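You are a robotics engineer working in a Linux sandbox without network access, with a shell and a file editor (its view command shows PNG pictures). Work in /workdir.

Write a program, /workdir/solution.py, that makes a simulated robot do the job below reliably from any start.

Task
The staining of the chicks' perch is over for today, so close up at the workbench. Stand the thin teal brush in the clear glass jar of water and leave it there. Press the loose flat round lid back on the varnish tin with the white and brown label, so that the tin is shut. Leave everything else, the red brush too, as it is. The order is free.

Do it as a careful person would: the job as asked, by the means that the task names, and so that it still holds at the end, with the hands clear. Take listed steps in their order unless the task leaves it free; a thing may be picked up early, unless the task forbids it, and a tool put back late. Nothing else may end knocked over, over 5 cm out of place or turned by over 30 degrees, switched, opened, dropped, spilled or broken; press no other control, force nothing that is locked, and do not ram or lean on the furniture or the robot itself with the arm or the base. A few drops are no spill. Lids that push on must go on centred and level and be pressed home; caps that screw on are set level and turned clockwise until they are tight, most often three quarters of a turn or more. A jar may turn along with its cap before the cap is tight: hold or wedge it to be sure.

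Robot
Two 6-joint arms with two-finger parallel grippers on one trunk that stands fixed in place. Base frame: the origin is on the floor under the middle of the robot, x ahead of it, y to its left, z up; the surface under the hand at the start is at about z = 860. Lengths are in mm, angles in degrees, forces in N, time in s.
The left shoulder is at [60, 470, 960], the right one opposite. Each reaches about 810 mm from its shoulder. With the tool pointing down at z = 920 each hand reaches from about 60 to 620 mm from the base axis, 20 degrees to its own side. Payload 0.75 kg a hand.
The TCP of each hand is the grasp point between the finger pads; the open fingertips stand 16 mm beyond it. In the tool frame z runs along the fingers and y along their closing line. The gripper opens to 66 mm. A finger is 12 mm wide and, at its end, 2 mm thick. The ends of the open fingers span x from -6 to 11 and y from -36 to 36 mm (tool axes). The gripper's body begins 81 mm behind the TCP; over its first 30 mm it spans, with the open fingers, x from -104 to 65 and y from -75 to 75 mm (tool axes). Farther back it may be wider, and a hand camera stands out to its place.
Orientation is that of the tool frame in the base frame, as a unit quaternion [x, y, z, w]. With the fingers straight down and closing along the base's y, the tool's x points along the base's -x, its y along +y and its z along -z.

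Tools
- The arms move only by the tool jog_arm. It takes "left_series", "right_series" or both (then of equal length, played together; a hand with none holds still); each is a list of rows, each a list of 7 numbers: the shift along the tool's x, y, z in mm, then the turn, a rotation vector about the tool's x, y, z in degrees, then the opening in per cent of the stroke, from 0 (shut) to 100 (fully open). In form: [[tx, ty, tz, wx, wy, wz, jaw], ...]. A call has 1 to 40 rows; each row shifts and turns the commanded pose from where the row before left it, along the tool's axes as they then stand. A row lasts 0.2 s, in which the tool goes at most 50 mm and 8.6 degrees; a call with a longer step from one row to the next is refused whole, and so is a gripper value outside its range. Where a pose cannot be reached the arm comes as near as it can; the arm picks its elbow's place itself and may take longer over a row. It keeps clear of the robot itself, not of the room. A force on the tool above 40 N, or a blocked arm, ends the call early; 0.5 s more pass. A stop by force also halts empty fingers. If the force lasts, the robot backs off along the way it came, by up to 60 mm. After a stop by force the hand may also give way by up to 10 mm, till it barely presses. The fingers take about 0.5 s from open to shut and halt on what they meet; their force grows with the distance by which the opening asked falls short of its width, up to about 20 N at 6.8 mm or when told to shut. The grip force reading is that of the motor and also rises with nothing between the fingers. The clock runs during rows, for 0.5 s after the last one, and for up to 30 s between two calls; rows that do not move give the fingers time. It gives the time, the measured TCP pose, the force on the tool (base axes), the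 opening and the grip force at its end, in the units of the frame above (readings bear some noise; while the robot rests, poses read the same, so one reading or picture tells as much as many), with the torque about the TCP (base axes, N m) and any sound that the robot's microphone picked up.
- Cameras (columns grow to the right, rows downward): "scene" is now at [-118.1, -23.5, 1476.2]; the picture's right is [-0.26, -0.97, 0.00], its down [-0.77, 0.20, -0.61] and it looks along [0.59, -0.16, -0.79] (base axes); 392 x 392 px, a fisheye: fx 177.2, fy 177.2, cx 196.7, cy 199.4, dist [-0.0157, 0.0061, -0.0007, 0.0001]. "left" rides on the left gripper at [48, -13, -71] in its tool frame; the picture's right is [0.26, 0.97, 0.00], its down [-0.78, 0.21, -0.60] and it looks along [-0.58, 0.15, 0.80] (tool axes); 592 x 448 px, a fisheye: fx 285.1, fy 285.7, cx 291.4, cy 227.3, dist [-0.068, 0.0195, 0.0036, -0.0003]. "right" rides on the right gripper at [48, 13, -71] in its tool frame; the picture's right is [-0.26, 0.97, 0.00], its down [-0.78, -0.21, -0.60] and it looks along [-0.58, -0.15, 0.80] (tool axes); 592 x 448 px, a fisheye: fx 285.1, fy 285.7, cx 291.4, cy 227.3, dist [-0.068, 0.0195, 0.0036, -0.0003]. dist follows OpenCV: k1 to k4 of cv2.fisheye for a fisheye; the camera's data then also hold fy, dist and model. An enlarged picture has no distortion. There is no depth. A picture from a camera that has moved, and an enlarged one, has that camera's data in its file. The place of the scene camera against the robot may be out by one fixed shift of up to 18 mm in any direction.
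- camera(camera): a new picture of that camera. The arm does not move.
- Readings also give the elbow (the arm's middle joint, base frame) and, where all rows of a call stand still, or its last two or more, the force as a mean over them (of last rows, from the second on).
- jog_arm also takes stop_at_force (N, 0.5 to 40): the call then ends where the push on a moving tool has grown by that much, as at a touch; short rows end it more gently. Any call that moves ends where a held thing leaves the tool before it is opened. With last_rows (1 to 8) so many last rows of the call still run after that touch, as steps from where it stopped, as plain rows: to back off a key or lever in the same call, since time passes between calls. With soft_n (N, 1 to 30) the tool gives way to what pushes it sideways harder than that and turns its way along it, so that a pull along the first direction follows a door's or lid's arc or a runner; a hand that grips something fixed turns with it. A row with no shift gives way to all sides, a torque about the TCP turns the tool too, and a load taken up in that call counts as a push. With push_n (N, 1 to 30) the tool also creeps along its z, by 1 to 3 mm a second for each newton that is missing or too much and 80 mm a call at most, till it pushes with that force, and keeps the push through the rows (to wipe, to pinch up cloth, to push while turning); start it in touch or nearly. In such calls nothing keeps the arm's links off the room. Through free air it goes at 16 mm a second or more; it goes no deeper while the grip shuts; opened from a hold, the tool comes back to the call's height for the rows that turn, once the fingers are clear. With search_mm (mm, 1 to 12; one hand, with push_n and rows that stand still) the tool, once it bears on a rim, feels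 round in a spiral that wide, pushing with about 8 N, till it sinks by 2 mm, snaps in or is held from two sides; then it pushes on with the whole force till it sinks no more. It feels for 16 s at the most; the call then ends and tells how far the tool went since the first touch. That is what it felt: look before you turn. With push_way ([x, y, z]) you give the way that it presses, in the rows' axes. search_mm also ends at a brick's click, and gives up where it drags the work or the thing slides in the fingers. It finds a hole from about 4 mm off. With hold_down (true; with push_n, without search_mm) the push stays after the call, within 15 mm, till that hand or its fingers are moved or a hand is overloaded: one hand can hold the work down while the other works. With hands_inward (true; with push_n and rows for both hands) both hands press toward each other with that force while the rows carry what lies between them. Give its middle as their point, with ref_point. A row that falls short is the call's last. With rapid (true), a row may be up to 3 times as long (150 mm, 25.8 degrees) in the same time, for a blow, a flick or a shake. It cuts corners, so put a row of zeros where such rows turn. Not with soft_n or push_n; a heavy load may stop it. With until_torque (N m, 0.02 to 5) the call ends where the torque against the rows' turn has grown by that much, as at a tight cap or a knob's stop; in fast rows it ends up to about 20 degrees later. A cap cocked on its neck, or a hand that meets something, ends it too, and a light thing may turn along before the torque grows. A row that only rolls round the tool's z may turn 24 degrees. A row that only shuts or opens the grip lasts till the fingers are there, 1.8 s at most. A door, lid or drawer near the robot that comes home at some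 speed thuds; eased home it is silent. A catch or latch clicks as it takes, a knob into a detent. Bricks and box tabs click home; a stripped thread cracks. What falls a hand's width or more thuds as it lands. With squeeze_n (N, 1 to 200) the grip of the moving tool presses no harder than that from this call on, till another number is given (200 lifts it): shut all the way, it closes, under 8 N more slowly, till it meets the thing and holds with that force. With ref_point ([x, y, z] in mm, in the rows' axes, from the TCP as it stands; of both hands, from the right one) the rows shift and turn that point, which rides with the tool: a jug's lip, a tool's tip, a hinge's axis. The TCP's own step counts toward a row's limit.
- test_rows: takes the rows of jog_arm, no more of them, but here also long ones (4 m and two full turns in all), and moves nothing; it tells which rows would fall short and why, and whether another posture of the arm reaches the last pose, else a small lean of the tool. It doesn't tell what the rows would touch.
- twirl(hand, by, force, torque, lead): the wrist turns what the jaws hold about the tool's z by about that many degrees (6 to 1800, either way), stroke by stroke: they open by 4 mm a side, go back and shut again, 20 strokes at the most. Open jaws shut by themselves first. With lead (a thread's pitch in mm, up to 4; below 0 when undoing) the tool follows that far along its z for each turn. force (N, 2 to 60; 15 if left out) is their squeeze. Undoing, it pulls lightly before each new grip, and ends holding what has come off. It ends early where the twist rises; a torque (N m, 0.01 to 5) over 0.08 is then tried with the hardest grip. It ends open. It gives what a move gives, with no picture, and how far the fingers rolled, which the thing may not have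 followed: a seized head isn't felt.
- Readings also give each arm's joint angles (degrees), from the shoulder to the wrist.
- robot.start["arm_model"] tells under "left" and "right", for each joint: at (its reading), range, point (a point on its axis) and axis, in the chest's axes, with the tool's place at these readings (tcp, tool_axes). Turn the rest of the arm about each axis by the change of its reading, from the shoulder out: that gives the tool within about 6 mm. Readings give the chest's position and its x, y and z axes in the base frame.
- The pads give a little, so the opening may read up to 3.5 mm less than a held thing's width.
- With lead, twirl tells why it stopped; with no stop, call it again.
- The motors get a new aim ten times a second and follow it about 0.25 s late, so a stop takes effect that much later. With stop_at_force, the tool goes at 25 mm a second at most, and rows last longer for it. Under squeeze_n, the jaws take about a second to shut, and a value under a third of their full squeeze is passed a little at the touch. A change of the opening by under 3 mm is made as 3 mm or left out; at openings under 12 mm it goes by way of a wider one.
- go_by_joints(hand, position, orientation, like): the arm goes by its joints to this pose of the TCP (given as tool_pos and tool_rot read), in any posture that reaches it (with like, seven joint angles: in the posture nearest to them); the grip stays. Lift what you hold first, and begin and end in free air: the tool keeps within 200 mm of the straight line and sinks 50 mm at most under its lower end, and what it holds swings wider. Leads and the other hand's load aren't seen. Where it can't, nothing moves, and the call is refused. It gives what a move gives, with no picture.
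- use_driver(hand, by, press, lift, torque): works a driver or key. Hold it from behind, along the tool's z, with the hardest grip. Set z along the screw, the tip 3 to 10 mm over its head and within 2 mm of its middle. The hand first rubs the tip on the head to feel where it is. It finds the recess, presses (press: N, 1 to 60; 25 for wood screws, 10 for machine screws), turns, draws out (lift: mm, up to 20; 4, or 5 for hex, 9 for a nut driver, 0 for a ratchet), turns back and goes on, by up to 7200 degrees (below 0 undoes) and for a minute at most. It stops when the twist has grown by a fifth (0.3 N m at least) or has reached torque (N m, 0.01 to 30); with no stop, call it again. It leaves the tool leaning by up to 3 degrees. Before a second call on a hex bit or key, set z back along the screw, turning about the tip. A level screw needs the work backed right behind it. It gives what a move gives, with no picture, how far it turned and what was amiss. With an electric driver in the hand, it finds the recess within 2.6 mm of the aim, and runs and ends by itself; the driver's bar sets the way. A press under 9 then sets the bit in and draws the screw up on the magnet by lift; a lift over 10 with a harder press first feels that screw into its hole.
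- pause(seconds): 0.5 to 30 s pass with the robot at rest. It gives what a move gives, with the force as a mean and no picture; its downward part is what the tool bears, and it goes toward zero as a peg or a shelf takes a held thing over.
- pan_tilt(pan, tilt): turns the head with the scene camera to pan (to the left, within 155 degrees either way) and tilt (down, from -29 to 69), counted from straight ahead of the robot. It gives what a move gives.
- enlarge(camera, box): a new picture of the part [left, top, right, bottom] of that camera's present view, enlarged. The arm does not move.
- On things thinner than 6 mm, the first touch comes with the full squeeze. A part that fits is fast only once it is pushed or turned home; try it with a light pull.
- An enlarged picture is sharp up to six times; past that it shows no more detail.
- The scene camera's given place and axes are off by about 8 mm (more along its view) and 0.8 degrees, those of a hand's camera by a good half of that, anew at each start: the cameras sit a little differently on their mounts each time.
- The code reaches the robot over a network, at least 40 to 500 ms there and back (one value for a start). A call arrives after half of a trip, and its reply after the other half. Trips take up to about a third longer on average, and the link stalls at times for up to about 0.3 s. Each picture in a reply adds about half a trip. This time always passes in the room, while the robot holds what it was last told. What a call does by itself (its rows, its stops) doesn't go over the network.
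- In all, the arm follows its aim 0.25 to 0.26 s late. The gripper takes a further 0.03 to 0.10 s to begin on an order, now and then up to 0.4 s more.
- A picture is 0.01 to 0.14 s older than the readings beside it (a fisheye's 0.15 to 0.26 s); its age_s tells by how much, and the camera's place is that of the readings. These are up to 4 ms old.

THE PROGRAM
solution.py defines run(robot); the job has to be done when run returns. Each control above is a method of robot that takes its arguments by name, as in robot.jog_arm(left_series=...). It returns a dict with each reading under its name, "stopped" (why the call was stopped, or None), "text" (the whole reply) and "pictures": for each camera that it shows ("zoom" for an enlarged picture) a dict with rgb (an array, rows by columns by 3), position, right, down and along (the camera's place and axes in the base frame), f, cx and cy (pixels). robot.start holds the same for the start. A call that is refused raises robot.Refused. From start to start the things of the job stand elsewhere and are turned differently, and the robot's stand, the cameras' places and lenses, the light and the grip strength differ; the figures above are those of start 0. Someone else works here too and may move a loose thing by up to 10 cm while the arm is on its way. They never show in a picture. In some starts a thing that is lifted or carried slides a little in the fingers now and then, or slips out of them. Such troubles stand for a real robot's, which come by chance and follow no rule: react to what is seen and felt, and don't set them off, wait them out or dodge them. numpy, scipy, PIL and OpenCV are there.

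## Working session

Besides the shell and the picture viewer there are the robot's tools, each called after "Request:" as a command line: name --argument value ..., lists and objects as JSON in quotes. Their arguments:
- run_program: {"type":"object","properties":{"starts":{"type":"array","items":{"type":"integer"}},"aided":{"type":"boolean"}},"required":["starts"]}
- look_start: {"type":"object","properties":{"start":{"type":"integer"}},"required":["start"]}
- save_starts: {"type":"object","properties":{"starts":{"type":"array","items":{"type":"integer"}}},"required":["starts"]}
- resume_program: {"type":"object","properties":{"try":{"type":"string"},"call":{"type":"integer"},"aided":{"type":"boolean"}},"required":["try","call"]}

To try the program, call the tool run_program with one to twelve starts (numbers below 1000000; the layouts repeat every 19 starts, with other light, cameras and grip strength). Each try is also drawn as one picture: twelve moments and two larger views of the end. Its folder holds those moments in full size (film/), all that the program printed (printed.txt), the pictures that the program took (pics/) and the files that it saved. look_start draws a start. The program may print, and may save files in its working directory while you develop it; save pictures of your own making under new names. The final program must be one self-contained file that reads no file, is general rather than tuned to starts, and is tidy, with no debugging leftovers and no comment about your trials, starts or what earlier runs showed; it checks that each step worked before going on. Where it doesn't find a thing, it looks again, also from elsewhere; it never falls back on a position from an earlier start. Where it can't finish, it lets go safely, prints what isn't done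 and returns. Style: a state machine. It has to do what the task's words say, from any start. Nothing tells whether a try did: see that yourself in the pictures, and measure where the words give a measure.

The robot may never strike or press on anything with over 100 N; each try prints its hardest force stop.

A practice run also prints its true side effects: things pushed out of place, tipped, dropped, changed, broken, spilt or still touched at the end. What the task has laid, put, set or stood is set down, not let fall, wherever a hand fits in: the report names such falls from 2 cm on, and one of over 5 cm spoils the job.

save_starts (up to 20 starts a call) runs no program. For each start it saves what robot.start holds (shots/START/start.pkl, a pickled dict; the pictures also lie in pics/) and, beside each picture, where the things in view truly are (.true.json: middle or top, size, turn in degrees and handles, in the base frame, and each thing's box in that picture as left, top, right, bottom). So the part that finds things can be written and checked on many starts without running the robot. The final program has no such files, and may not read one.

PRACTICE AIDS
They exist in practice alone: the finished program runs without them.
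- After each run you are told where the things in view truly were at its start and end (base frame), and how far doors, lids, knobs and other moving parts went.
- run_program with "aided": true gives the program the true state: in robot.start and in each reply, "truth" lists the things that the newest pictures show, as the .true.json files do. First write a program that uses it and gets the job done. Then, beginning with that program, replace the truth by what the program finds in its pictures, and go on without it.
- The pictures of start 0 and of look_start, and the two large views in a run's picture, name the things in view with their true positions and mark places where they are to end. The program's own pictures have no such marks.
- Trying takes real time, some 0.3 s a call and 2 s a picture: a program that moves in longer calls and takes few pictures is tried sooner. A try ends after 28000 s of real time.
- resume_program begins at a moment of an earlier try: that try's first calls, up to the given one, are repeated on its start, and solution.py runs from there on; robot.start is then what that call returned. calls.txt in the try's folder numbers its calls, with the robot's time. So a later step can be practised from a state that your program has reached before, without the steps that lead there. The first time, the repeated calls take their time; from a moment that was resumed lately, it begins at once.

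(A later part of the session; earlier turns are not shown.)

View /workdir/v/a.png

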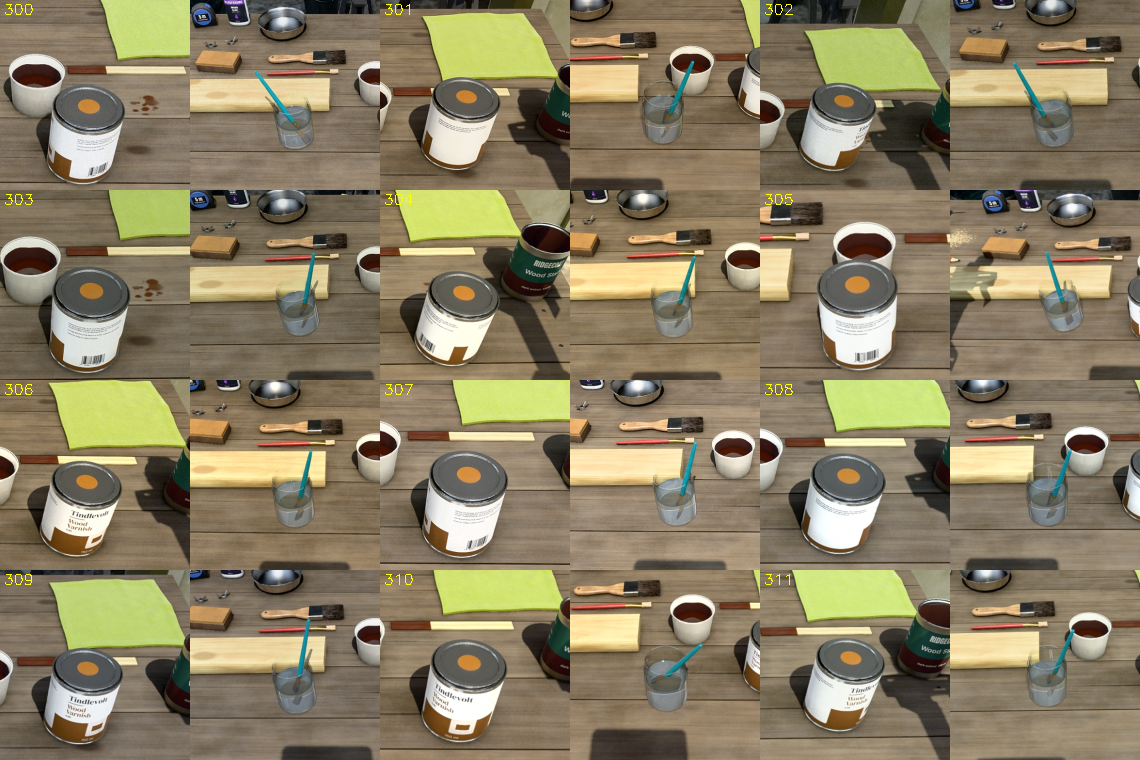

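```bash
cd /workdir && cat src/g_job.py && cat runs/062_start302/printed.txt
```

```text
# ---------------------------------------------------------------- the state machine

class State(Enum):
    """Each state is named after the method that carries it out and returns the next one."""
    SURVEY = 'survey'
    SLIDE_LID_OUT = 'slide_lid_out'
    PINCH_LID = 'pinch_lid'
    LAY_LID = 'lay_lid'
    CENTRE_LID = 'centre_lid'
    PRESS_LID = 'press_lid'
    TAKE_BRUSH = 'take_brush'
    MOVE_BRUSH = 'move_brush'
    STAND_BRUSH = 'stand_brush'
    RECOVER = 'recover'
    DONE = 'done'


MOST_TRIES, MOST_SETBACKS = 9, 14
SAG = 9.0                                   # the hanging brush is this much lower than the readings tell
CENTRED, SEAT_PLAY = 2.0, 5.0               # from the middle of the lid to that of the rim: aimed for, and at most


class Job:
    def __init__(self, robot):
        self.rig = Rig(robot)
        self.arms = [Arm(self.rig, 'left'), Arm(self.rig, 'right')]
        self.bench = Bench(self.rig, self.arms)
        self.tries = Counter()
        self.taken = None                   # the arm that holds a thing, and the poses that would put it back
        self.lid_pressed = self.tin_shut = self.brush_standing = False

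    def run(self):
        state = State.SURVEY
        while state is not State.DONE:
            self.tries[state] += 1
            try:
                if self.spent(state) and state not in (State.SURVEY, State.RECOVER):
                    raise Setback('tried too often')
                state = getattr(self, state.value)()
            except Setback as setback:
                print(f'{state.value}: {setback}')
                state = State.RECOVER
        if not self.tin_shut:
            print('Not done: the lid is not pressed home on the varnish tin.')
        if not self.brush_standing:
            print('Not done: the teal brush does not stand in the jar.')
        if self.tin_shut and self.brush_standing:
            print('Done: the tin is shut and the teal brush stands in the jar.')

    @property
    def snapped(self):
        return 'snap' in self.rig.heard

    def spent(self, *states):
        return any(self.tries[state] > MOST_TRIES for state in states)

    def survey(self):
        """With the hands out of the way, see how things stand and what is to be done next."""
        bench = self.bench
        for arm in self.arms:
            arm.park()
        bench.gauge_camera()
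        tin, jar, lid = (bench.locate(name) for name in ('tin', 'jar', 'lid'))
        self.tin_shut = tin and lid and self.lid_pressed and self.lid_on_tin(SEAT_PLAY if self.snapped else CENTRED)
        self.brush_standing = jar and brush_in_jar(bench.view(bench['jar'] + 50 * UP, MEDIUM), bench['jar'])
        lid_steps = (State.SLIDE_LID_OUT, State.PINCH_LID, State.LAY_LID, State.CENTRE_LID, State.PRESS_LID)
        if tin and lid and not self.tin_shut and not self.spent(*lid_steps):
            return State.CENTRE_LID if self.lid_on_tin(TIN_RADIUS) else State.SLIDE_LID_OUT
        if jar and not self.brush_standing and not self.spent(State.TAKE_BRUSH, State.STAND_BRUSH):
            return State.TAKE_BRUSH if bench.locate('brush') else State.DONE
        return State.DONE

    def lid_on_tin(self, within):
        lid = self.bench['lid']
        return lid[2] > TIN_TOP - 30 and np.linalg.norm(flat(lid - self.bench['tin'])) < within

    def begin(self, plan):
        """Clear the other arm away and take the open hand to the plan's first pose."""
        for arm in self.arms:
            if arm is not plan.arm:
                arm.park()
        plan.arm.open(STROKE)
        plan.arm.travel(plan.poses[0])
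        plan.arm.jog()
        return plan

    def tie(self, arm, offset):
        """Note how far a thing lies for this hand's camera from where the scene camera saw it."""
        if np.linalg.norm(offset) > 80:
            raise Setback('the hand sees the thing in another place')
        for other in self.arms:
            if other is arm or not other.offset.any():
                other.offset = flat(offset)

    # ------------------------------------------------------------ the lid

    def see_lid(self, view=None):
        """Where the scene camera sees the lid, which lies near its last place."""
        lid = follow_dab(view or self.bench.view(self.bench['lid']), self.bench['lid'])
        if lid is None:
            raise Setback('the lid is not where it should be')
        self.bench.things['lid'] = lid
        return lid

    def fix_lid(self, arm):
        """The lid's pose as the hand's camera sees it; the hand moves aside if glare hides the dab."""
        lid = self.bench['lid']
        for aside in (0, -35, 70):
            if aside:
                arm.jog(35 * UP + aside * flat(arm.pose.axes[:, 0]))
            dab = find_dab(arm.look(), lid[2], 35)
            if dab is not None:
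                self.tie(arm, dab.position - lid)
                return dab
        raise Setback('the hand does not see the lid')

    def refix_lid(self, arm, lid):
        """The lid's place after a closer look, unless a finger is in the way."""
        dab = find_dab(arm.look(), lid[2], 20, least_likeness=0.93)
        if dab is not None and distance(dab.position, lid) > 20:
            raise Setback('the lid has been moved')
        return lid if dab is None else dab.position

    def poise_over_lid(self, plan):
        """Bring the shut fingers just over the lid as planned; False if things have been moved meanwhile."""
        arm, (position, axes) = plan.arm, plan.poses[1]
        from_lid = position - arm.offset - self.bench['lid']
        self.begin(plan)
        if self.bench.moved('lid', 'tin', 'jar'):
            return False
        lid, level = self.fix_lid(arm)
        arm.opening = 0.0
        arm.reach(Pose(lid + level @ from_lid + 16 * UP, level @ axes), within=4)
        arm.reach(Pose(self.refix_lid(arm, lid) + level @ from_lid + 8 * UP, level @ axes), rounds=3)
        return True

    def touch_lid(self, arm):
        """Set the poised fingers on the lid, and tell where they then are from its middle."""
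        planned = self.bench['lid']
        if distance(self.see_lid(), planned) > 8:
            raise Setback('the lid has been moved')
        arm.press(TOUCHING_FORCE, rest=8)
        return arm.pose.position - self.see_lid()

    def edge_place(self):
        """The nearest place at the bench's edge to which the lid can be slid without meeting anything."""
        bench, lid = self.bench, self.see_lid()
        edge, walls = bench.edge_before(lid), flat(bench.walls('jar', 'tin'))
        for aside in sorted(range(-150, 151, 15), key=abs):
            place = np.array([edge + LID_FROM_EDGE, lid[1] + aside, lid[2]])
            gaps = [np.linalg.norm(walls - flat(point), axis=1).min() for point in np.linspace(lid, place, 12)]
            if min(gaps) > min(gaps[0] - 1, LID_RADIUS + 10) and gaps[-1] > LID_RADIUS + 20:
                return place
        raise Setback("the lid's way to the edge is blocked")

    def slide_lid_out(self):
        """Slide the lid until its near side overhangs the bench."""
        goal = self.edge_place()
        if distance(goal, self.bench['lid']) < 7:
            return State.PINCH_LID
        arm, _ = plan = plan_slide_out(self.bench, goal)
        if not self.poise_over_lid(plan):
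            return State.SLIDE_LID_OUT
        finger, lid = self.touch_lid(arm), self.bench['lid']
        for _ in range(14):
            way = (goal - lid) * [1, 0.5, 0]
            if np.linalg.norm(way) < 3 or distance(arm.pose.position - lid, finger) > 16:
                break
            arm.press(SLIDING_FORCE, limited(0.8 * way, 35))
            lid = self.see_lid()
        arm.jog(60 * UP, step=10)
        return State.PINCH_LID if abs(self.see_lid()[0] - goal[0]) < 7 else State.SLIDE_LID_OUT

    def pinch_lid(self):
        """Take the overhanging edge of the lid between the fingers and lift it."""
        arm, poses = self.begin(plan_pinch(self.bench))
        axes = poses[0].axes
        if self.bench.moved('lid'):
            return State.SURVEY
        lid = self.fix_lid(arm).position
        arm.opening = LID_OPENING
        arm.reach(pinch_poses(lid, axes)[1], within=3)
        _, before, around, lifted = pinch_poses(self.refix_lid(arm, lid), axes)
        arm.reach(around, step=6)
        for arm.opening, rise in ((26.0, 11), (0.0, 8)):
            arm.jog(rise * UP, rest=3)
        self.taken = Plan(arm, [lifted, Pose(around.position + 12 * UP, axes), before])
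        arm.load = [0, 0, LID_RADIUS] + LID_RADIUS * spokes(np.arange(0.0, 360.0, 45.0))[:, [0, 2, 1]]
        arm.check_hold()
        arm.reach(lifted, step=8, within=15)
        return State.LAY_LID

    def lay_lid(self):
        """Carry the lid to the tin and lay it on the rim, a little short of the middle."""
        bench, arm = self.bench, self.taken.arm
        _, poses = plan_laying(bench, arm)
        axes, planned = poses[0].axes, bench['tin']
        arm.travel(Pose(poses[0].position + 70 * UP, axes))
        if bench.moved('tin', 'jar'):
            return State.LAY_LID
        arm.reach(poses[0], within=10)
        for height in (12, 0, 0, 0, 0):
            view = bench.view(at_height(bench['tin'], TIN_TOP - 20), CLOSE + 3)
            held = arm.pose.position + arm.pose.axes @ middle_of(arm.load) - arm.offset
            tin, dab = find_tin(view), find_dab(view, held[2], 35)
            bench.things['tin'] = bench['tin'] if tin is None else tin
            if dab is None or distance(dab.position, held) > 70:
                raise Setback('the lid is not seen in the hand')
            if distance(bench['tin'], planned) > 20:
                return State.LAY_LID
            miss = laying_place(bench['tin'], axes) - dab.position
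            if np.linalg.norm(miss) < 3:
                break
            arm.reach(Pose(arm.pose.position + miss + height * UP, axes), step=5)
        arm.open(22.0)
        arm.jog(poses[2].position - poses[1].position, step=8)
        bench.things['lid'] = at_height(laying_place(bench['tin'], axes), TIN_TOP + DAB_HEIGHT)
        self.see_lid()
        return State.CENTRE_LID

    def lid_to_tin(self):
        """The way from the middle of the lid that lies on the tin to the middle of the rim."""
        view = self.bench.view(self.bench['tin'] + 15 * UP)
        tin = find_tin(view)
        if tin is not None:
            self.bench.things['tin'] = tin
        return flat(self.bench['tin'] - self.see_lid(view))

    def centre_lid(self):
        """Slide the lid to the middle of the rim, where it may already snap under the finger."""
        bench, way = self.bench, self.lid_to_tin()
        if not self.lid_on_tin(SEAT_PLAY):
            self.rig.heard = ''
        if self.snapped or (self.lid_on_tin(CENTRED) and not self.lid_pressed):
            return State.PRESS_LID
        self.lid_pressed = False
        arm, (_, start, end) = plan = plan_centring(bench)
        rest = way - (end.position - start.position)
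        if not self.poise_over_lid(plan):
            return State.SURVEY
        finger, way, tin = self.touch_lid(arm), self.lid_to_tin(), bench['tin']
        firm = outward = unit(way) @ unit(flat(tin - arm.shoulder)) > 0.3   # setting off outward, a light finger skids
        arm.press(SEATING_FORCE if firm else SLIDING_FORCE, rest=5)
        for _ in range(18):
            astray = distance(bench['tin'], tin) > 3 or distance(arm.pose.position - bench['lid'], finger) > 11
            if self.snapped or astray or distance(way, rest) < np.clip(np.linalg.norm(rest), CENTRED - 0.5, 3):
                break
            arm.press(SEATING_FORCE if firm else SLIDING_FORCE, limited(0.7 * (way - rest), 9), step=1.5)
            before, way = way, self.lid_to_tin()
            firm = outward and distance(way, before) < 2 and not self.lid_on_tin(2 * SEAT_PLAY)
        if self.lid_on_tin(SEAT_PLAY):
            arm.press(SEATING_FORCE, rest=5)
        arm.lift_off()
        return State.CENTRE_LID

    def press_lid(self):
        """Press firmly on the middle of the lid, and harder if it has not yet been heard to snap."""
        arm, _ = plan = plan_press(self.bench)
        if not self.poise_over_lid(plan):
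            return State.SURVEY
        arm.press(TOUCHING_FORCE, rest=8)
        for force in PRESSING_FORCES:
            arm.press(force, rest=5)
            if self.snapped:
                break
        self.lid_pressed = True
        arm.lift_off()
        return State.SURVEY

    # ------------------------------------------------------------ the brush

    def take_brush(self):
        """Grip the brush, near the end of its handle if there is room, and lift it."""
        bench, planned = self.bench, self.bench['brush']
        arm, (_, (position, axes), _) = self.begin(plan_grasp(bench))
        from_end = position - arm.offset - planned[0]
        if bench.moved('brush', 'jar', 'tin'):
            return State.TAKE_BRUSH
        brush = find_brush(arm.look())
        if brush is None or distance(brush, bench['brush']) > 90:
            raise Setback('the hand does not see the brush')
        self.tie(arm, middle_of(brush) - middle_of(bench['brush']))
        way = unit(brush[1] - brush[0])
        from_end = turn('z', heading(way) - heading(planned[1] - planned[0])) @ from_end
        by_end = from_end @ way < HANDLE_LENGTH / 2
        if arm.joints_at(Pose(brush[0] + from_end + 50 * UP, axes)) is None:
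            return State.TAKE_BRUSH
        arm.opening = BRUSH_OPENING
        arm.reach(Pose(brush[0] + from_end + 22 * UP, axes), within=4)
        shift = self.refix_handle(arm, brush[0] if by_end else brush[0] + HANDLE_LENGTH * way)
        brush += shift - (shift @ way) * way
        self.tie(arm, middle_of(brush) - middle_of(bench['brush']))
        self.pick_up(arm, Pose(brush[0] + from_end, axes), brush)
        return State.STAND_BRUSH if by_end else State.MOVE_BRUSH

    @staticmethod
    def refix_handle(arm, expected):
        """How far from its expected place a closer look shows an end of the handle; a finger may hide some of it."""
        shifts = [end - expected for handle in find_handles(arm.look()) for end in handle]
        shift = min(shifts, key=np.linalg.norm, default=np.inf)
        if np.linalg.norm(shift) > 40:
            raise Setback('the brush has been moved')
        return shift

    def pick_up(self, arm, grip, brush):
        """Feel for the bench on both sides of the brush, shut the fingers just above it and lift."""
        position, axes = grip
        for height in (20, 2):
            arm.reach(Pose(position + height * UP, axes), step=6, within=3, rounds=2)
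        arm.press(TOUCHING_FORCE, rest=8)
        arm.jog(4 * UP)
        arm.opening = 0.0
        arm.jog(rest=4)
        lifted = Pose(position + 50 * UP, axes)
        self.taken = Plan(arm, [lifted, Pose(position + 3 * UP, axes), lifted])
        arm.load = (brush - arm.pose.position) @ axes * [1, 0, 1]
        arm.check_hold()
        arm.reach(lifted, step=8, within=15)

    def move_brush(self):
        """Lay the brush down where the hand can get at the end of its handle."""
        self.taken = plan_moving(self.bench, self.taken)
        self.put_back(self.taken.arm)
        return State.SURVEY

    def stand_brush(self):
        """Turn the bristles down, lower them to the jar's floor and let the handle lean on the rim."""
        bench, arm = self.bench, self.taken.arm
        _, (over, down, back) = plan_standing(bench, arm)
        aim = over.position + over.axes @ arm.load[1] - arm.offset - bench['jar']
        arm.travel(over)
        arm.reach(over, within=6)
        if bench.moved('jar', 'tin'):
            return State.STAND_BRUSH
        for _ in range(5):
            view = bench.view(at_height(bench['jar'], JAR_TOP + 40), MEDIUM)
            brush, jar = self.see_held_brush(arm, view), find_jar(view)
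            if brush is None:
                raise Setback('the brush is not seen in the hand')
            if (jar is None or distance(jar, bench['jar']) > 5) and bench.moved('jar'):
                return State.STAND_BRUSH
            if self.brush_has_swung(arm, brush.way, 5 + 1.5 * self.tries[State.STAND_BRUSH]):
                return State.STAND_BRUSH
            miss = bench['jar'] + aim - brush.tip
            if np.linalg.norm(flat(miss)) < 4:
                break
            arm.reach(Pose(arm.pose.position + miss, over.axes))
        else:
            raise Setback('the brush does not come over the jar')
        arm.reach(Pose(arm.pose.position + miss + down.position - over.position, over.axes), 8, 6, rounds=2)
        brush = self.see_held_brush(arm, bench.view(at_height(bench['jar'], JAR_TOP), MEDIUM))
        if brush is not None and (brush.tip[2] > JAR_TOP - 40 or self.brush_has_swung(arm, brush.way, 25)):
            arm.jog(over.position - down.position, step=8)      # the bristles have caught on the rim
            return State.STAND_BRUSH
        arm.open(BRUSH_OPENING)
        arm.jog(back.position - down.position, step=8)
        return State.SURVEY

    @staticmethod
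    def see_held_brush(arm, view):
        end, tip = arm.pose.position - arm.offset - SAG * UP + arm.load @ arm.pose.axes.T
        return find_held_brush(view, end + HANDLE_LENGTH * unit(tip - end), unit(tip - end))

    @staticmethod
    def brush_has_swung(arm, way, degrees):
        """Whether the brush, seen to point this way, has turned so far in the fingers; if so, note how it is held."""
        held, way = unit(arm.load[1] - arm.load[0]), way @ arm.pose.axes
        swung = held @ way < np.cos(np.radians(degrees))
        if swung:
            arm.load = np.outer(arm.load @ held, way)
        return swung

    # ------------------------------------------------------------ after a setback

    def recover(self):
        """Put back whatever is still held, or failing that set it down, and take the hands away."""
        for arm, step in product(self.arms, (self.put_back, self.put_back, Arm.set_down, Arm.withdraw, Arm.park)):
            try:
                step(arm)
            except Setback as setback:
                print(f'recover: {setback}')
        return State.SURVEY if self.tries[State.RECOVER] < MOST_SETBACKS else State.DONE

    def put_back(self, arm):
        if arm.holding and arm.load is not None:
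            over, down, away = self.taken.poses
            arm.travel(over)
            arm.reach(down, step=6, within=4)
            arm.open(BRUSH_OPENING)
            arm.reach(away, step=8, within=10)


def run(robot):
    Job(robot).run()
take_brush: the brush has been moved
stand_brush: the brush does not come over the jar
stand_brush: the brush does not come over the jar
stand_brush: the brush does not come over the jar
stand_brush: the brush does not come over the jar
stand_brush: the brush does not come over the jar
Done: the tin is shut and the teal brush stands in the jar.
```

```bash
cd /workdir && ls runs/062_start302 runs/062_start302/pics | head -30; wc -l runs/062_start302/calls.txt; cat runs/062_start302/calls.txt | cut -c1-150 | sed -n 95,200p
```

```text
runs/062_start302:
calls.txt
film
film.png
pics
printed.txt
solution.py

runs/062_start302/pics:
000_left.json
000_left.png
000_right.json
000_right.png
000_scene.json
000_scene.png
002_zoom.json
002_zoom.png
006_zoom.json
006_zoom.png
009_scene.json
009_scene.png
010_zoom.json
010_zoom.png
011_zoom.json
011_zoom.png
012_zoom.json
012_zoom.png
013_zoom.json
013_zoom.png
014_zoom.json
567 runs/062_start302/calls.txt
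95 122.6 s enlarge
96 125.0 s jog_arm
97 127.9 s jog_arm
98 128.2 s enlarge
99 131.2 s jog_arm
100 131.5 s enlarge
101 134.5 s jog_arm
102 134.8 s enlarge
103 137.5 s jog_arm
104 137.8 s enlarge
105 140.1 s jog_arm
106 140.4 s enlarge
107 142.9 s jog_arm
108 144.1 s go_by_joints
109 144.3 s enlarge
110 146.8 s jog_arm
111 147.9 s go_by_joints
112 149.8 s go_by_joints
113 150.8 s go_by_joints
114 152.2 s jog_arm
115 152.6 s enlarge
116 153.0 s enlarge
117 153.8 s enlarge
118 154.3 s enlarge
119 156.7 s jog_arm
120 158.1 s jog_arm
121 158.4 s enlarge
122 160.1 s jog_arm
123 161.6 s jog_arm
124 163.0 s jog_arm
125 165.7 s jog_arm
126 167.7 s jog_arm
127 168.8 s go_by_joints
128 169.9 s go_by_joints
129 171.8 s go_by_joints
130 173.8 s jog_arm
131 174.1 s enlarge
132 174.8 s enlarge
133 175.3 s enlarge
134 175.8 s enlarge
135 176.5 s enlarge
136 177.0 s enlarge
137 179.4 s go_by_joints
138 180.7 s go_by_joints
139 182.1 s jog_arm
140 182.4 s enlarge
141 182.9 s enlarge
142 183.5 s enlarge
143 184.2 s enlarge
144 185.0 s enlarge
145 185.8 s enlarge
146 186.4 s enlarge
147 189.4 s jog_arm
148 190.8 s jog_arm
149 192.3 s jog_arm
150 193.9 s jog_arm
151 194.2 s enlarge
152 196.5 s jog_arm
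153 197.7 s go_by_joints
154 199.4 s go_by_joints
155 201.1 s go_by_joints
156 203.1 s jog_arm
157 203.5 s enlarge
158 204.1 s enlarge
159 204.7 s enlarge
160 205.2 s enlarge
161 205.7 s enlarge
162 206.1 s enlarge
163 206.6 s enlarge
164 209.9 s go_by_joints
165 211.0 s go_by_joints
166 212.4 s jog_arm
167 212.7 s enlarge
168 213.2 s enlarge
169 213.7 s enlarge
170 214.6 s enlarge
171 215.5 s enlarge
172 216.4 s enlarge
173 217.3 s enlarge
174 220.2 s jog_arm
175 221.8 s jog_arm
176 222.1 s enlarge
177 223.6 s jog_arm
178 225.7 s jog_arm
179 227.3 s jog_arm
180 229.9 s jog_arm
181 231.4 s jog_arm
182 233.4 s jog_arm
183 236.0 s jog_arm
184 237.8 s jog_arm
185 239.2 s go_by_joints
186 241.6 s jog_arm
187 242.6 s jog_arm
188 243.9 s jog_arm
189 244.9 s jog_arm
190 246.0 s jog_arm
191 247.0 s jog_arm
192 248.0 s jog_arm
193 249.1 s jog_arm
194 249.4 s enlarge
195 249.9 s enlarge
196 250.5 s enlarge
197 251.9 s jog_arm
198 253.2 s jog_arm
199 254.2 s jog_arm
200 255.2 s jog_arm
```

```bash
cd /workdir && cat src/d_*.py | head -330
```

```text
# ---------------------------------------------------------------- the arms

JOINT_RANGE = np.array([[-170, -100, 6, -170, 18, -171], [170, 66, 172, 170, 121, 171]])
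ELBOW = np.array([59.55, 0.0, 300.0])       # from the shoulder, with all joints at zero
FOREARM, HAND, STROKE = 300.0, 200.0, 66.0
EASY_REACH, WRIST_REACH = 570.0, 595.0      # in a straighter arm the joints' friction reads as a great force
TRAVEL_HEIGHT = TIN_TOP + 35
TOUCHING_FORCE, SLIDING_FORCE, SEATING_FORCE, PRESSING_FORCES = 3.0, 4.0, 9.0, (15.0, 21.0)
HAND_BOX = [140, 0, 440, 300]               # the part of a hand camera's picture around and beyond the fingertips


class Setback(Exception):
    """A step has not worked."""


class Refusal(Setback):
    """The robot has not taken a call."""


def tool_axes(bearing, dip, roll=0.0):
    """Axes of a tool that points toward this heading and this far below the level."""
    return turn('z', bearing) @ turn('y', dip + 90) @ turn('z', roll)


def hand_boxes(opening):
    """Boxes in the tool frame that hold the hand, each as its two opposite corners."""
    body = [[[-35, -35, -260], [35, 35, -110]],         # wrist
            [[-114, -28, -155], [0, 28, -102]],         # block on the back of the hand
            [[-26, -75, -116], [26, 75, -80]],          # rail of the fingers
            [[20, -30, -104], [66, 30, -66]]]           # camera
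    finger = np.array([[[-29, 0, -80], [29, 28, -35]],
                       [[-19, 0, -35], [20, 20, -5]],
                       [[-6, 0, -5], [11, 6, 16]]]) + [0, opening / 2, 0]
    return np.concatenate([body, finger, np.sort(finger * [1, -1, 1], axis=1)])


def clearance(pose, opening, points):
    """Least distance from the hand to the points."""
    local = ((points - pose.position) @ pose.axes)[:, None]
    boxes = hand_boxes(opening)
    return np.linalg.norm(local - np.clip(local, boxes[:, 0], boxes[:, 1]), axis=-1).min(initial=1000.0)


def cylinder(middle, radius, height):
    """Points on the wall and the top of an upright cylinder."""
    ring = spokes(np.arange(0.0, 360.0, 10.0))
    wall = [radius * ring + z * UP for z in np.linspace(-height / 2, height / 2, 8)]
    return middle + np.concatenate([*wall, radius / 2 * ring + height / 2 * UP])


class Rig:
    """The link to the robot, with its latest readings and the sounds it has heard."""

    def __init__(self, robot):
        self.robot = robot
        self.readings = dict(robot.start)
        self.heard = ''
        self.gains = {camera: colour_gains(View(picture)) for camera, picture in robot.start['pictures'].items()}

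    def call(self, tool, **arguments):
        try:
            reply = getattr(self.robot, tool)(**arguments)
        except self.robot.Refused as refusal:
            raise Refusal(f'{tool} was refused: {refusal}') from refusal
        self.readings.update(reply)
        self.heard += ' '.join(line for line in reply['text'].splitlines() if line.startswith('heard'))
        if reply.get('stopped'):
            raise Setback(f'{tool} was stopped: {reply["stopped"]}')
        return reply

    def enlarge(self, camera, box):
        reply = self.call('enlarge', camera=camera, box=[int(edge) for edge in box])
        return View(reply['pictures']['zoom'], self.gains.get(camera, 1.0))


class Arm:
    """One arm with its gripper and camera."""

    def __init__(self, rig, name):
        self.rig, self.name = rig, name
        self.side = 1 if name == 'left' else -1
        self.shoulder = np.array([60.0, 470.0 * self.side, 960.0])
        self.opening = STROKE
        self.mount_error = None
        self.offset = np.zeros(3)           # where the readings put a place, less where the scene camera does
        self.load = None                    # points of the held thing, in the tool frame

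    @property
    def pose(self):
        readings = self.rig.readings
        return Pose(np.array(readings[f'{self.name}_tool_pos'], float),
                    Rotation.from_quat(readings[f'{self.name}_tool_rot']).as_matrix())

    @property
    def joints(self):
        return np.delete(self.rig.readings[f'{self.name}_joint angles'], 2)

    @property
    def width(self):
        return self.rig.readings[f'{self.name}_width']

    @property
    def holding(self):
        return self.opening == 0 and self.width > 0.8

    def pose_at(self, joints):
        upper = turn('z', -self.side * joints[0]) @ turn('y', joints[1])
        fore = upper @ turn('y', joints[2])
        axes = fore @ turn('z', -self.side * joints[3]) @ turn('y', joints[4]) @ turn('z', -self.side * joints[5])
        return Pose(self.shoulder + upper @ ELBOW + FOREARM * fore[:, 2] + HAND * axes[:, 2], axes)

    def to_wrist(self, pose):
        return pose.position - HAND * pose.axes[:, 2] - self.shoulder

    def stretch(self, pose):
        """How far beyond easy reach a pose takes the wrist."""
        return max(0.0, np.linalg.norm(self.to_wrist(pose)) - EASY_REACH)

    def joints_at(self, pose):
        """Joint angles for a pose, with the wrist always bent the same way; None if it is out of reach."""
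        wrist = self.to_wrist(pose)
        span, upper = np.linalg.norm(wrist), np.linalg.norm(ELBOW)
        if span > WRIST_REACH or np.linalg.norm(flat(wrist)) < 130:
            return None
        rise, shoulder, elbow, crank = np.degrees(np.arccos([
            wrist[2] / span, (upper ** 2 + span ** 2 - FOREARM ** 2) / (2 * upper * span),
            (span ** 2 - upper ** 2 - FOREARM ** 2) / (2 * upper * FOREARM), ELBOW[2] / upper]))
        hand = (turn('z', heading(wrist)) @ turn('y', rise - shoulder + elbow)).T @ pose.axes
        joints = np.array([-self.side * heading(wrist), rise - shoulder - crank, elbow + crank,
                           -self.side * heading(hand[:, 2]), np.degrees(np.arccos(np.clip(hand[2, 2], -1, 1))),
                           -self.side * heading(hand[2] * [-1, 1, 0])])
        return joints if np.all(JOINT_RANGE[0] < joints) and np.all(joints < JOINT_RANGE[1]) else None

    def can_follow(self, poses):
        """Whether the arm reaches these poses, one after the other, without a wide swing of a joint."""
        path = list(takewhile(lambda joints: joints is not None, map(self.joints_at, poses)))
        return len(path) == len(poses) and np.abs(np.diff(path, axis=0)).max() < 60

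    def lowest(self, joints):
        """Height of the lowest point of the hand and its load."""
        points = [corner for box in hand_boxes(self.opening) for corner in product(*box.T)]
        points += [] if self.load is None else list(self.load)
        pose = self.pose_at(joints)
        return pose.position[2] + (np.array(points) @ pose.axes[2]).min()

    def raised(self, joints):
        """This posture, lifted straight up or else at the shoulder, until the hand is above the things."""
        while self.lowest(joints) < TRAVEL_HEIGHT and joints[1] > JOINT_RANGE[0, 1]:
            pose = self.pose_at(joints)
            higher = self.joints_at(Pose(pose.position + 6 * UP, pose.axes))
            straight = higher is not None and np.abs(higher - joints).max() < 10 and not self.stretch(pose)
            joints = higher if straight else joints - [0, 1, 0, 0, 0, 0]
        return joints

    def route(self, start, end):
        """Postures from one raised posture to another between which the hand stays high."""
        widest = np.abs(end - start)[:5].max()
        high = min(self.lowest(joints) for joints in np.linspace(start, end, 12)) > TRAVEL_HEIGHT - 10
        if np.abs(end - start).max() < 10 or (widest < 70 and high):
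            return [end]
        middle = self.raised((start + end) / 2)
        return self.route(start, middle) + self.route(middle, end)

    def travel(self, pose):
        """Go over the things on the bench to a pose."""
        goal = self.joints_at(pose)
        if goal is None:
            raise Setback(f'the {self.name} arm cannot reach there')
        start = self.raised(self.joints)
        for joints in [start, *self.route(start, self.raised(goal)), goal]:
            if np.abs(joints - self.joints).max() > 2:
                self.swing(joints)

    def swing(self, joints):
        """Go to a nearby posture by the joints, or else in a straight line."""
        pose = self.pose_at(joints)
        try:
            self.rig.call('go_by_joints', hand=self.name, position=pose.position.tolist(),
                          orientation=Rotation.from_matrix(pose.axes).as_quat().tolist(),
                          like=np.insert(joints, 2, 0.0).tolist())
        except Refusal:
            self.reach(pose, within=15, rounds=2)
        self.check_hold()

    def lift_off(self):
        """Take the fingers off a thing by the shoulder alone, so that no sideways strain drags it along."""
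        self.swing(self.joints - [0, 5, 0, 0, 0, 0])

    def park(self):
        self.travel(Pose(self.shoulder + [240, 0, 200], tool_axes(0, 90)))
        self.open(STROKE)
        if self.mount_error is None:
            self.jog()
            self.look()

    def jog(self, shift=(0.0, 0.0, 0.0), spin=(0.0, 0.0, 0.0), step=20.0, rest=2, **options):
        """Shift the aim along the base's axes and turn it about the tool's, by up to step mm a row."""
        count = int(np.clip(np.ceil(max(np.linalg.norm(shift) / step, np.linalg.norm(spin) / 5)), 1, 40 - rest))
        shift, spin, axes = np.divide(shift, count), np.divide(spin, count), self.pose.axes
        rows = [[*(shift @ axes @ turn_by(k * spin)), *spin] for k in range(count)] + [[0.0] * 6] * rest
        series = [[*map(float, row), 100 * self.opening / STROKE] for row in rows]
        self.rig.call('jog_arm', **{f'{self.name}_series': series}, **options)
        self.check_hold()

    def reach(self, goal, step=15.0, within=2.0, rounds=4):
        """Go straight to a pose, and make up for what the soft joints leave of the way."""
        for _ in range(rounds):
            position, axes = self.pose
            self.jog(goal.position - position, turn_vector(axes.T @ goal.axes), step)
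            if distance(self.pose.position, goal.position) < within:
                return

    def press(self, force, shift=(0.0, 0.0, 0.0), step=4.0, rest=3):
        """Bear down with this force while shifting sideways."""
        self.jog(shift, step=step, rest=rest, push_n=force, push_way=(-UP @ self.pose.axes).tolist())

    def open(self, opening):
        self.load = None
        if opening != self.opening:
            self.opening = opening
            self.jog(rest=3)

    def set_down(self):
        """Lower what is held until it bears on something."""
        height = np.inf
        while self.holding and BENCH < self.pose.position[2] < height - 5:
            height = self.pose.position[2]
            self.press(TOUCHING_FORCE, rest=12)

    def withdraw(self):
        """Let go, and draw the fingers back if they are down among the things."""
        self.open(STROKE / 2 if self.holding else self.opening)
        if self.lowest(self.joints) < TRAVEL_HEIGHT:
            self.jog(-40 * self.pose.axes[:, 2], step=8)

    def check_hold(self):
        if self.load is not None and not self.holding:
            raise Setback(f'the {self.name} hand is empty')

    def look(self):
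        """A view from the hand's camera, put right by what it shows of the open fingertips."""
        view = self.rig.enlarge(self.name, HAND_BOX)
        position, axes = self.pose
        if self.mount_error is None and self.width > 30:
            self.mount_error = find_mount_error(view, position, axes, self.width)
        if self.mount_error is not None:
            view.position += axes @ self.mount_error
        return view
```

```bash
cd /workdir && ls src; cat src/f_*.py; sed -n 200,260p runs/062_start302/calls.txt | tr '\n' ';'; ls runs/062_start302/pics | grep png | sed -n 75,130p | tr '\n' ' '
```

```text
a_head.py
b_view.py
c_find.py
d_arm.py
e_bench.py
f_plan.py
g_job.py
# ---------------------------------------------------------------- choosing how to hold the hand

Plan = namedtuple('Plan', 'arm poses')

STANDING_GRIPS = (38.0, 48.0, 58.0)         # from the handle's end: where the brush is taken to stand it in the jar
MOVING_GRIPS = (85.0, 110.0, 135.0, 155.0)  # and where it may be taken to move it out of a tight place first
BRUSH_OPENING, LID_OPENING = 26.0, 40.0
BRUSH_LEAN = 8.0                            # away from the hand, so that it comes to rest on the far rim
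TIP_OVER_JAR = JAR_TOP + 35
FINGER_SPOT = 28.0                          # from the lid's middle to the finger that slides it on the bench
SEATING_SPOT = 17.0                         # the same on the tin, where only a push near the middle seats it
LID_FROM_EDGE = 19.0                        # from the bench's edge to the middle of the lid that is to be pinched
SLIDING_DIP, PINCH_DIP, LAYING_DIP = 87.0, 30.0, 4.0
PINCH_FLOOR = BENCH + 7                     # any lower, the pinching hand would meet the robot's own body
LAYING_OFFSET = 27.0                        # the lid is laid this far short, so that the lower finger clears the tin


def best_plan(options, walls, openings, purpose):
    """The cheapest of (cost, arm, poses) that its arm can follow; a lack of room beside the walls costs too."""
    best, least = None, np.inf
    for cost, arm, poses in sorted(options, key=lambda option: option[0]):
        if cost >= least:
            break
        plan = Plan(arm, [Pose(position + arm.offset, axes) for position, axes in poses])
        if arm.can_follow(plan.poses):
            room = min(clearance(pose, opening, walls) for pose, opening in zip(poses, openings))
            cost += max(0.0, 15 - room) ** 2
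            if room > 3 and cost < least:
                best, least = plan, cost
    if best is None:
        raise Setback(f'there is no room or reach to {purpose}')
    return best


def touching(point, axes):
    """The pose in which the ends of the shut fingers just touch a level surface at this point."""
    position = point - axes @ FINGERTIP
    return Pose(position + 6 * abs(axes[2, 0]) * UP, axes)


def plan_grasp(bench):
    """Poses to look at the brush, to grip it with the bristles toward the tool's x, and to lift it."""
    brush, grips, options = bench['brush'], STANDING_GRIPS + MOVING_GRIPS, []
    for from_end, tilt, cant, skew in product(grips, range(-30, 31, 10), (0, -8, 8), (0, -10, 10)):
        axes = tool_axes(heading(brush[0] - brush[1]) + skew, 90 + tilt) @ turn('x', cant)
        grip = touching(at_height(brush[0] + from_end * unit(brush[1] - brush[0]), BENCH), axes)
        poses = [Pose(grip.position + shift, axes) for shift in (axes @ [min(70, 128 - from_end), 0, -95], 0, 50 * UP)]
        cost = (0.7 * from_end if from_end in STANDING_GRIPS else 140) + tilt ** 2 / 10 + 3 * abs(cant) + 2 * abs(skew)
        for arm in bench.arms:
            stretch = arm.stretch(Pose(poses[2].position + arm.offset, axes))
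            options.append((cost + 0.2 * distance(arm.shoulder, bench['jar']) + 3 * stretch, arm, poses))
    return best_plan(options, bench.walls('jar', 'tin'), (STROKE + 20, BRUSH_OPENING), 'take the brush')


def plan_moving(bench, taken):
    """The poses that would put the held brush back, shifted to a free place in easy reach at the bench's front."""
    (arm, poses), walls, options = taken, bench.walls('jar', 'tin'), []
    edge = bench.edge_before(middle_of(bench['brush']))
    for shift in lattice((-160, 0, 20), (-280, 280, 20), (0, 0, 1)):
        brush = np.linspace(*bench['brush'], 11) + shift
        gaps, depths = np.linalg.norm(flat(brush[:, None] - walls), axis=2).min(1), brush[:, 0] - edge
        if gaps.min() > 25 and depths.min() > 0 and depths.mean() > 45:
            cost = 0.2 * abs(np.linalg.norm(shift) - 60) + max(0.0, 100 - gaps[2]) + max(0.0, depths.max() - 220)
            cost += arm.stretch(Pose(brush[2] + arm.offset + 70 * UP, tool_axes(0, 90)))
            options.append((cost, arm, [Pose(position - arm.offset + shift, axes) for position, axes in poses]))
    return best_plan(options, walls, [BRUSH_OPENING] * 3, 'lay the brush aside')


def plan_standing(bench, arm):
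    """Poses with the held brush's tip over the jar and on its floor, and for drawing back."""
    jar, (end, tip), options = bench['jar'], arm.load, []
    way = unit(tip - end)
    for swing, lean, short, gap in product(range(-135, 136, 15), (BRUSH_LEAN, 0, -BRUSH_LEAN), (0, 7, 14), (0, 10)):
        bearing = bench.bearing(jar) + swing
        axes = tool_axes(bearing, lean + np.degrees(np.arcsin(way[2])), -heading(way))
        aim = jar - short * spokes(bearing)
        poses = [Pose(at_height(aim, z) - axes @ tip, axes) for z in (TIP_OVER_JAR, BENCH + JAR_FLOOR + gap)]
        poses.append(Pose(poses[1].position - 45 * spokes(bearing) + 25 * UP, axes))
        handle = poses[0].position + axes @ (end + (HANDLE_LENGTH - 40) * way)
        hidden = max(bench.hidden(point, 25, poses[0], 10) for point in (handle, jar))
        cost = 0.3 * abs(swing + 80 * arm.side) + 3 * (BRUSH_LEAN - lean + short) + 4 * hidden + 8 * gap
        options.append((cost, arm, poses))
    return best_plan(options, bench.walls('jar', 'tin'), [BRUSH_OPENING] * 3, 'stand the brush in the jar')


def looking(arm, point, axes):
    """A pose about these axes from which the hand sees a point between its fingers; it leans out to a far one."""
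    outward = flat(point - arm.shoulder)
    axes = turn_by(np.clip((np.linalg.norm(outward) - 440) / 6, 0, 25) * unit(np.cross(outward, UP))) @ axes
    return Pose(point + axes @ [35, 0, -90], axes)


def plan_slide(bench, slides):
    """Poses to look at the lid, to touch it and to have slid it, for one of the slides: (cost, spot, goal).

    The shut fingers stand as upright as they can, for only then do they take the lid along.
    """
    lid, walls, options = bench['lid'], bench.walls('jar', 'tin'), []
    walls = walls[walls[:, 2] > lid[2]]
    for (cost, spot, goal), swing, cant in product(slides, range(-180, 180, 15), (0, -7, 7, -14, 14)):
        axes = tool_axes(bench.bearing(goal) + swing, SLIDING_DIP) @ turn('x', cant)
        start, end = (touching(place + spot + (LID_HEIGHT - DAB_HEIGHT) * UP, axes) for place in (lid, goal))
        cost += 0.1 * abs(swing) + 0.5 * cant ** 2
        cost += 3 * (bench.hidden(lid, DAB_RADIUS, start, 0) + bench.hidden(goal, DAB_RADIUS, end, 0))
        for arm in bench.arms:
            stretch = np.linalg.norm(flat(end.position - arm.shoulder))
            options.append((cost + 0.1 * stretch, arm, [looking(arm, lid, axes), start, end]))
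    return best_plan(options, walls, (STROKE + 20, 0, 0), 'slide the lid')


def plan_slide_out(bench, goal):
    """The finger bears beyond the lid's middle, where the bench still carries it."""
    return plan_slide(bench, [(0, FINGER_SPOT * spokes(side), goal) for side in (-80, -60, -30, 30, 60, 80)])


def plan_centring(bench):
    """Slide the lid to the middle of the tin, or at first part of the way if that is easier.

    The finger bears over the tin but behind the lid's middle, lest the leading edge dip into the opening.
    """
    lid, slides = bench['lid'], []
    goal = at_height(bench['tin'], lid[2])
    way, left = unit(goal - lid), distance(goal, lid)
    stages = [(0, goal, [SEATING_SPOT], (125, 150, 175) if left > 3 else range(25, 180, 25))]
    if left > 18:
        stages.append((100, goal - 11 * way, (24, 31), (115, 145, 175)))
    if left > 28:
        stages.append((270, lid + 11 * way, (24, 31), (85, 115, 145, 175)))
    for cost, end, radii, sides in stages:
        for radius, side in product(radii, np.outer([-1, 1], sides).flat):
            spot = radius * spokes(heading(way) + side)
            if distance(lid + spot, goal) < OPENING_RADIUS:
                slides.append((cost + 2 * radius, spot, end))
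    return plan_slide(bench, slides)


def plan_press(bench):
    """Poses to look at the centred lid and to touch its middle; leaning fingers do not drag it away again."""
    lid, options = bench['lid'], []
    for arm, dip in product(bench.arms, (74, 66, 58)):
        axes = tool_axes(heading(lid - arm.shoulder), dip)
        poses = [looking(arm, lid, axes), touching(lid + (LID_HEIGHT - DAB_HEIGHT) * UP, axes)]
        options.append((distance(arm.shoulder, lid) - dip, arm, poses))
    return best_plan(options, bench.walls('jar'), (STROKE, 0), 'press the lid')


def pinch_poses(lid, axes):
    """Poses to look at the overhanging lid, before it, around its edge, and with it lifted."""
    inward = unit(flat(axes[:, 2]))
    return [Pose(at_height(lid - back * inward, max(lid[2] + rise, PINCH_FLOOR)), axes)
            for back, rise in ((95, 55), (80, 12), (47, 5), (47, 80))]


def plan_pinch(bench):
    lid, options = at_height(bench['lid'], BENCH + DAB_HEIGHT), []
    for arm, bearing in product(bench.arms, (0, -15, 15)):
        poses = pinch_poses(lid, tool_axes(bearing, PINCH_DIP, -90 * arm.side))
        far = [distance(arm.shoulder - arm.offset, place) for place in (bench['tin'], lid)]
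        options.append((2 * abs(bearing) + np.dot(far, [0.5, 0.07]), arm, poses))
    return best_plan(options, bench.walls('jar', 'tin'), [LID_OPENING] * 4, 'pinch the lid')


def laying_place(tin, axes):
    """Where the middle of the held lid is to be when the fingers open."""
    return at_height(tin, TIN_TOP + DAB_HEIGHT + 3) - LAYING_OFFSET * unit(flat(axes[:, 2]))


def plan_laying(bench, arm):
    """Poses with the held lid over the tin and on it, and for drawing back; the hand stays beside the view."""
    tin, options = bench['tin'], []
    for bearing in range(-90, 91, 10):
        axes = tool_axes(bearing, LAYING_DIP, -90 * arm.side)
        place = laying_place(tin, axes)
        down = place - axes @ middle_of(arm.load)
        poses = [Pose(position, axes) for position in (down + 40 * UP, down, down - 50 * spokes(bearing))]
        options.append((abs(bearing - bench.bearing(tin) + 40 * arm.side), arm, poses))
    return best_plan(options, bench.walls('jar'), [LID_OPENING] * 3, 'lay the lid on the tin')


200 255.2 s jog_arm;201 255.6 s enlarge;202 256.9 s jog_arm;203 257.9 s jog_arm;204 258.9 s jog_arm;205 260.0 s jog_arm;206 260.3 s enlarge;207 261.6 s jog_arm;208 262.6 s jog_arm;209 263.6 s jog_arm;210 264.6 s jog_arm;211 264.9 s enlarge;212 266.3 s jog_arm;213 267.3 s jog_arm;214 268.3 s jog_arm;215 269.3 s jog_arm;216 269.6 s enlarge;217 270.9 s jog_arm;218 272.1 s jog_arm;219 273.1 s jog_arm;220 274.1 s jog_arm;221 275.1 s go_by_joints;222 276.7 s go_by_joints;223 278.1 s go_by_joints;224 281.0 s jog_arm;225 283.2 s jog_arm;226 285.6 s jog_arm;227 287.4 s jog_arm;228 289.7 s jog_arm;229 290.9 s go_by_joints;230 293.9 s go_by_joints;231 295.8 s jog_arm;232 296.1 s enlarge;233 296.7 s enlarge;234 297.2 s enlarge;235 297.7 s enlarge;236 298.1 s enlarge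;237 301.4 s go_by_joints;238 302.5 s go_by_joints;239 303.9 s jog_arm;240 304.2 s enlarge;241 304.7 s enlarge;242 305.2 s enlarge;243 305.9 s enlarge;244 306.7 s enlarge;245 307.6 s enlarge;246 308.5 s enlarge;247 311.2 s jog_arm;248 312.8 s jog_arm;249 313.2 s enlarge;250 314.7 s jog_arm;251 316.8 s jog_arm;252 318.6 s jog_arm;253 321.3 s jog_arm;254 322.7 s jog_arm;255 324.8 s jog_arm;256 327.4 s jog_arm;257 329.2 s jog_arm;258 330.7 s go_by_joints;259 333.1 s jog_arm;260 334.2 s jog_arm;185_zoom.png 186_zoom.png 187_zoom.png 188_zoom.png 189_zoom.png 190_zoom.png 195_zoom.png 196_zoom.png 197_zoom.png 198_zoom.png 199_zoom.png 200_zoom.png 201_zoom.png 205_zoom.png 227_zoom.png 228_zoom.png 229_zoom.png 234_zoom.png 239_zoom.png 245_zoom.png 250_zoom.png 268_zoom.png 269_zoom.png 270_zoom.png 271_zoom.png 272_zoom.png 276_zoom.png 277_zoom.png 278_zoom.png 279_zoom.png 280_zoom.png 281_zoom.png 282_zoom.png 286_zoom.png 307_zoom.png 308_zoom.png 309_zoom.png 315_zoom.png 320_zoom.png 325_zoom.png 330_zoom.png 348_zoom.png 349_zoom.png 350_zoom.png 351_zoom.png 352_zoom.png 356_zoom.png 357_zoom.png 358_zoom.png 359_zoom.png 360_zoom.png 361_zoom.png 362_zoom.png 365_zoom.png 387_zoom.png 388_zoom.png 
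```

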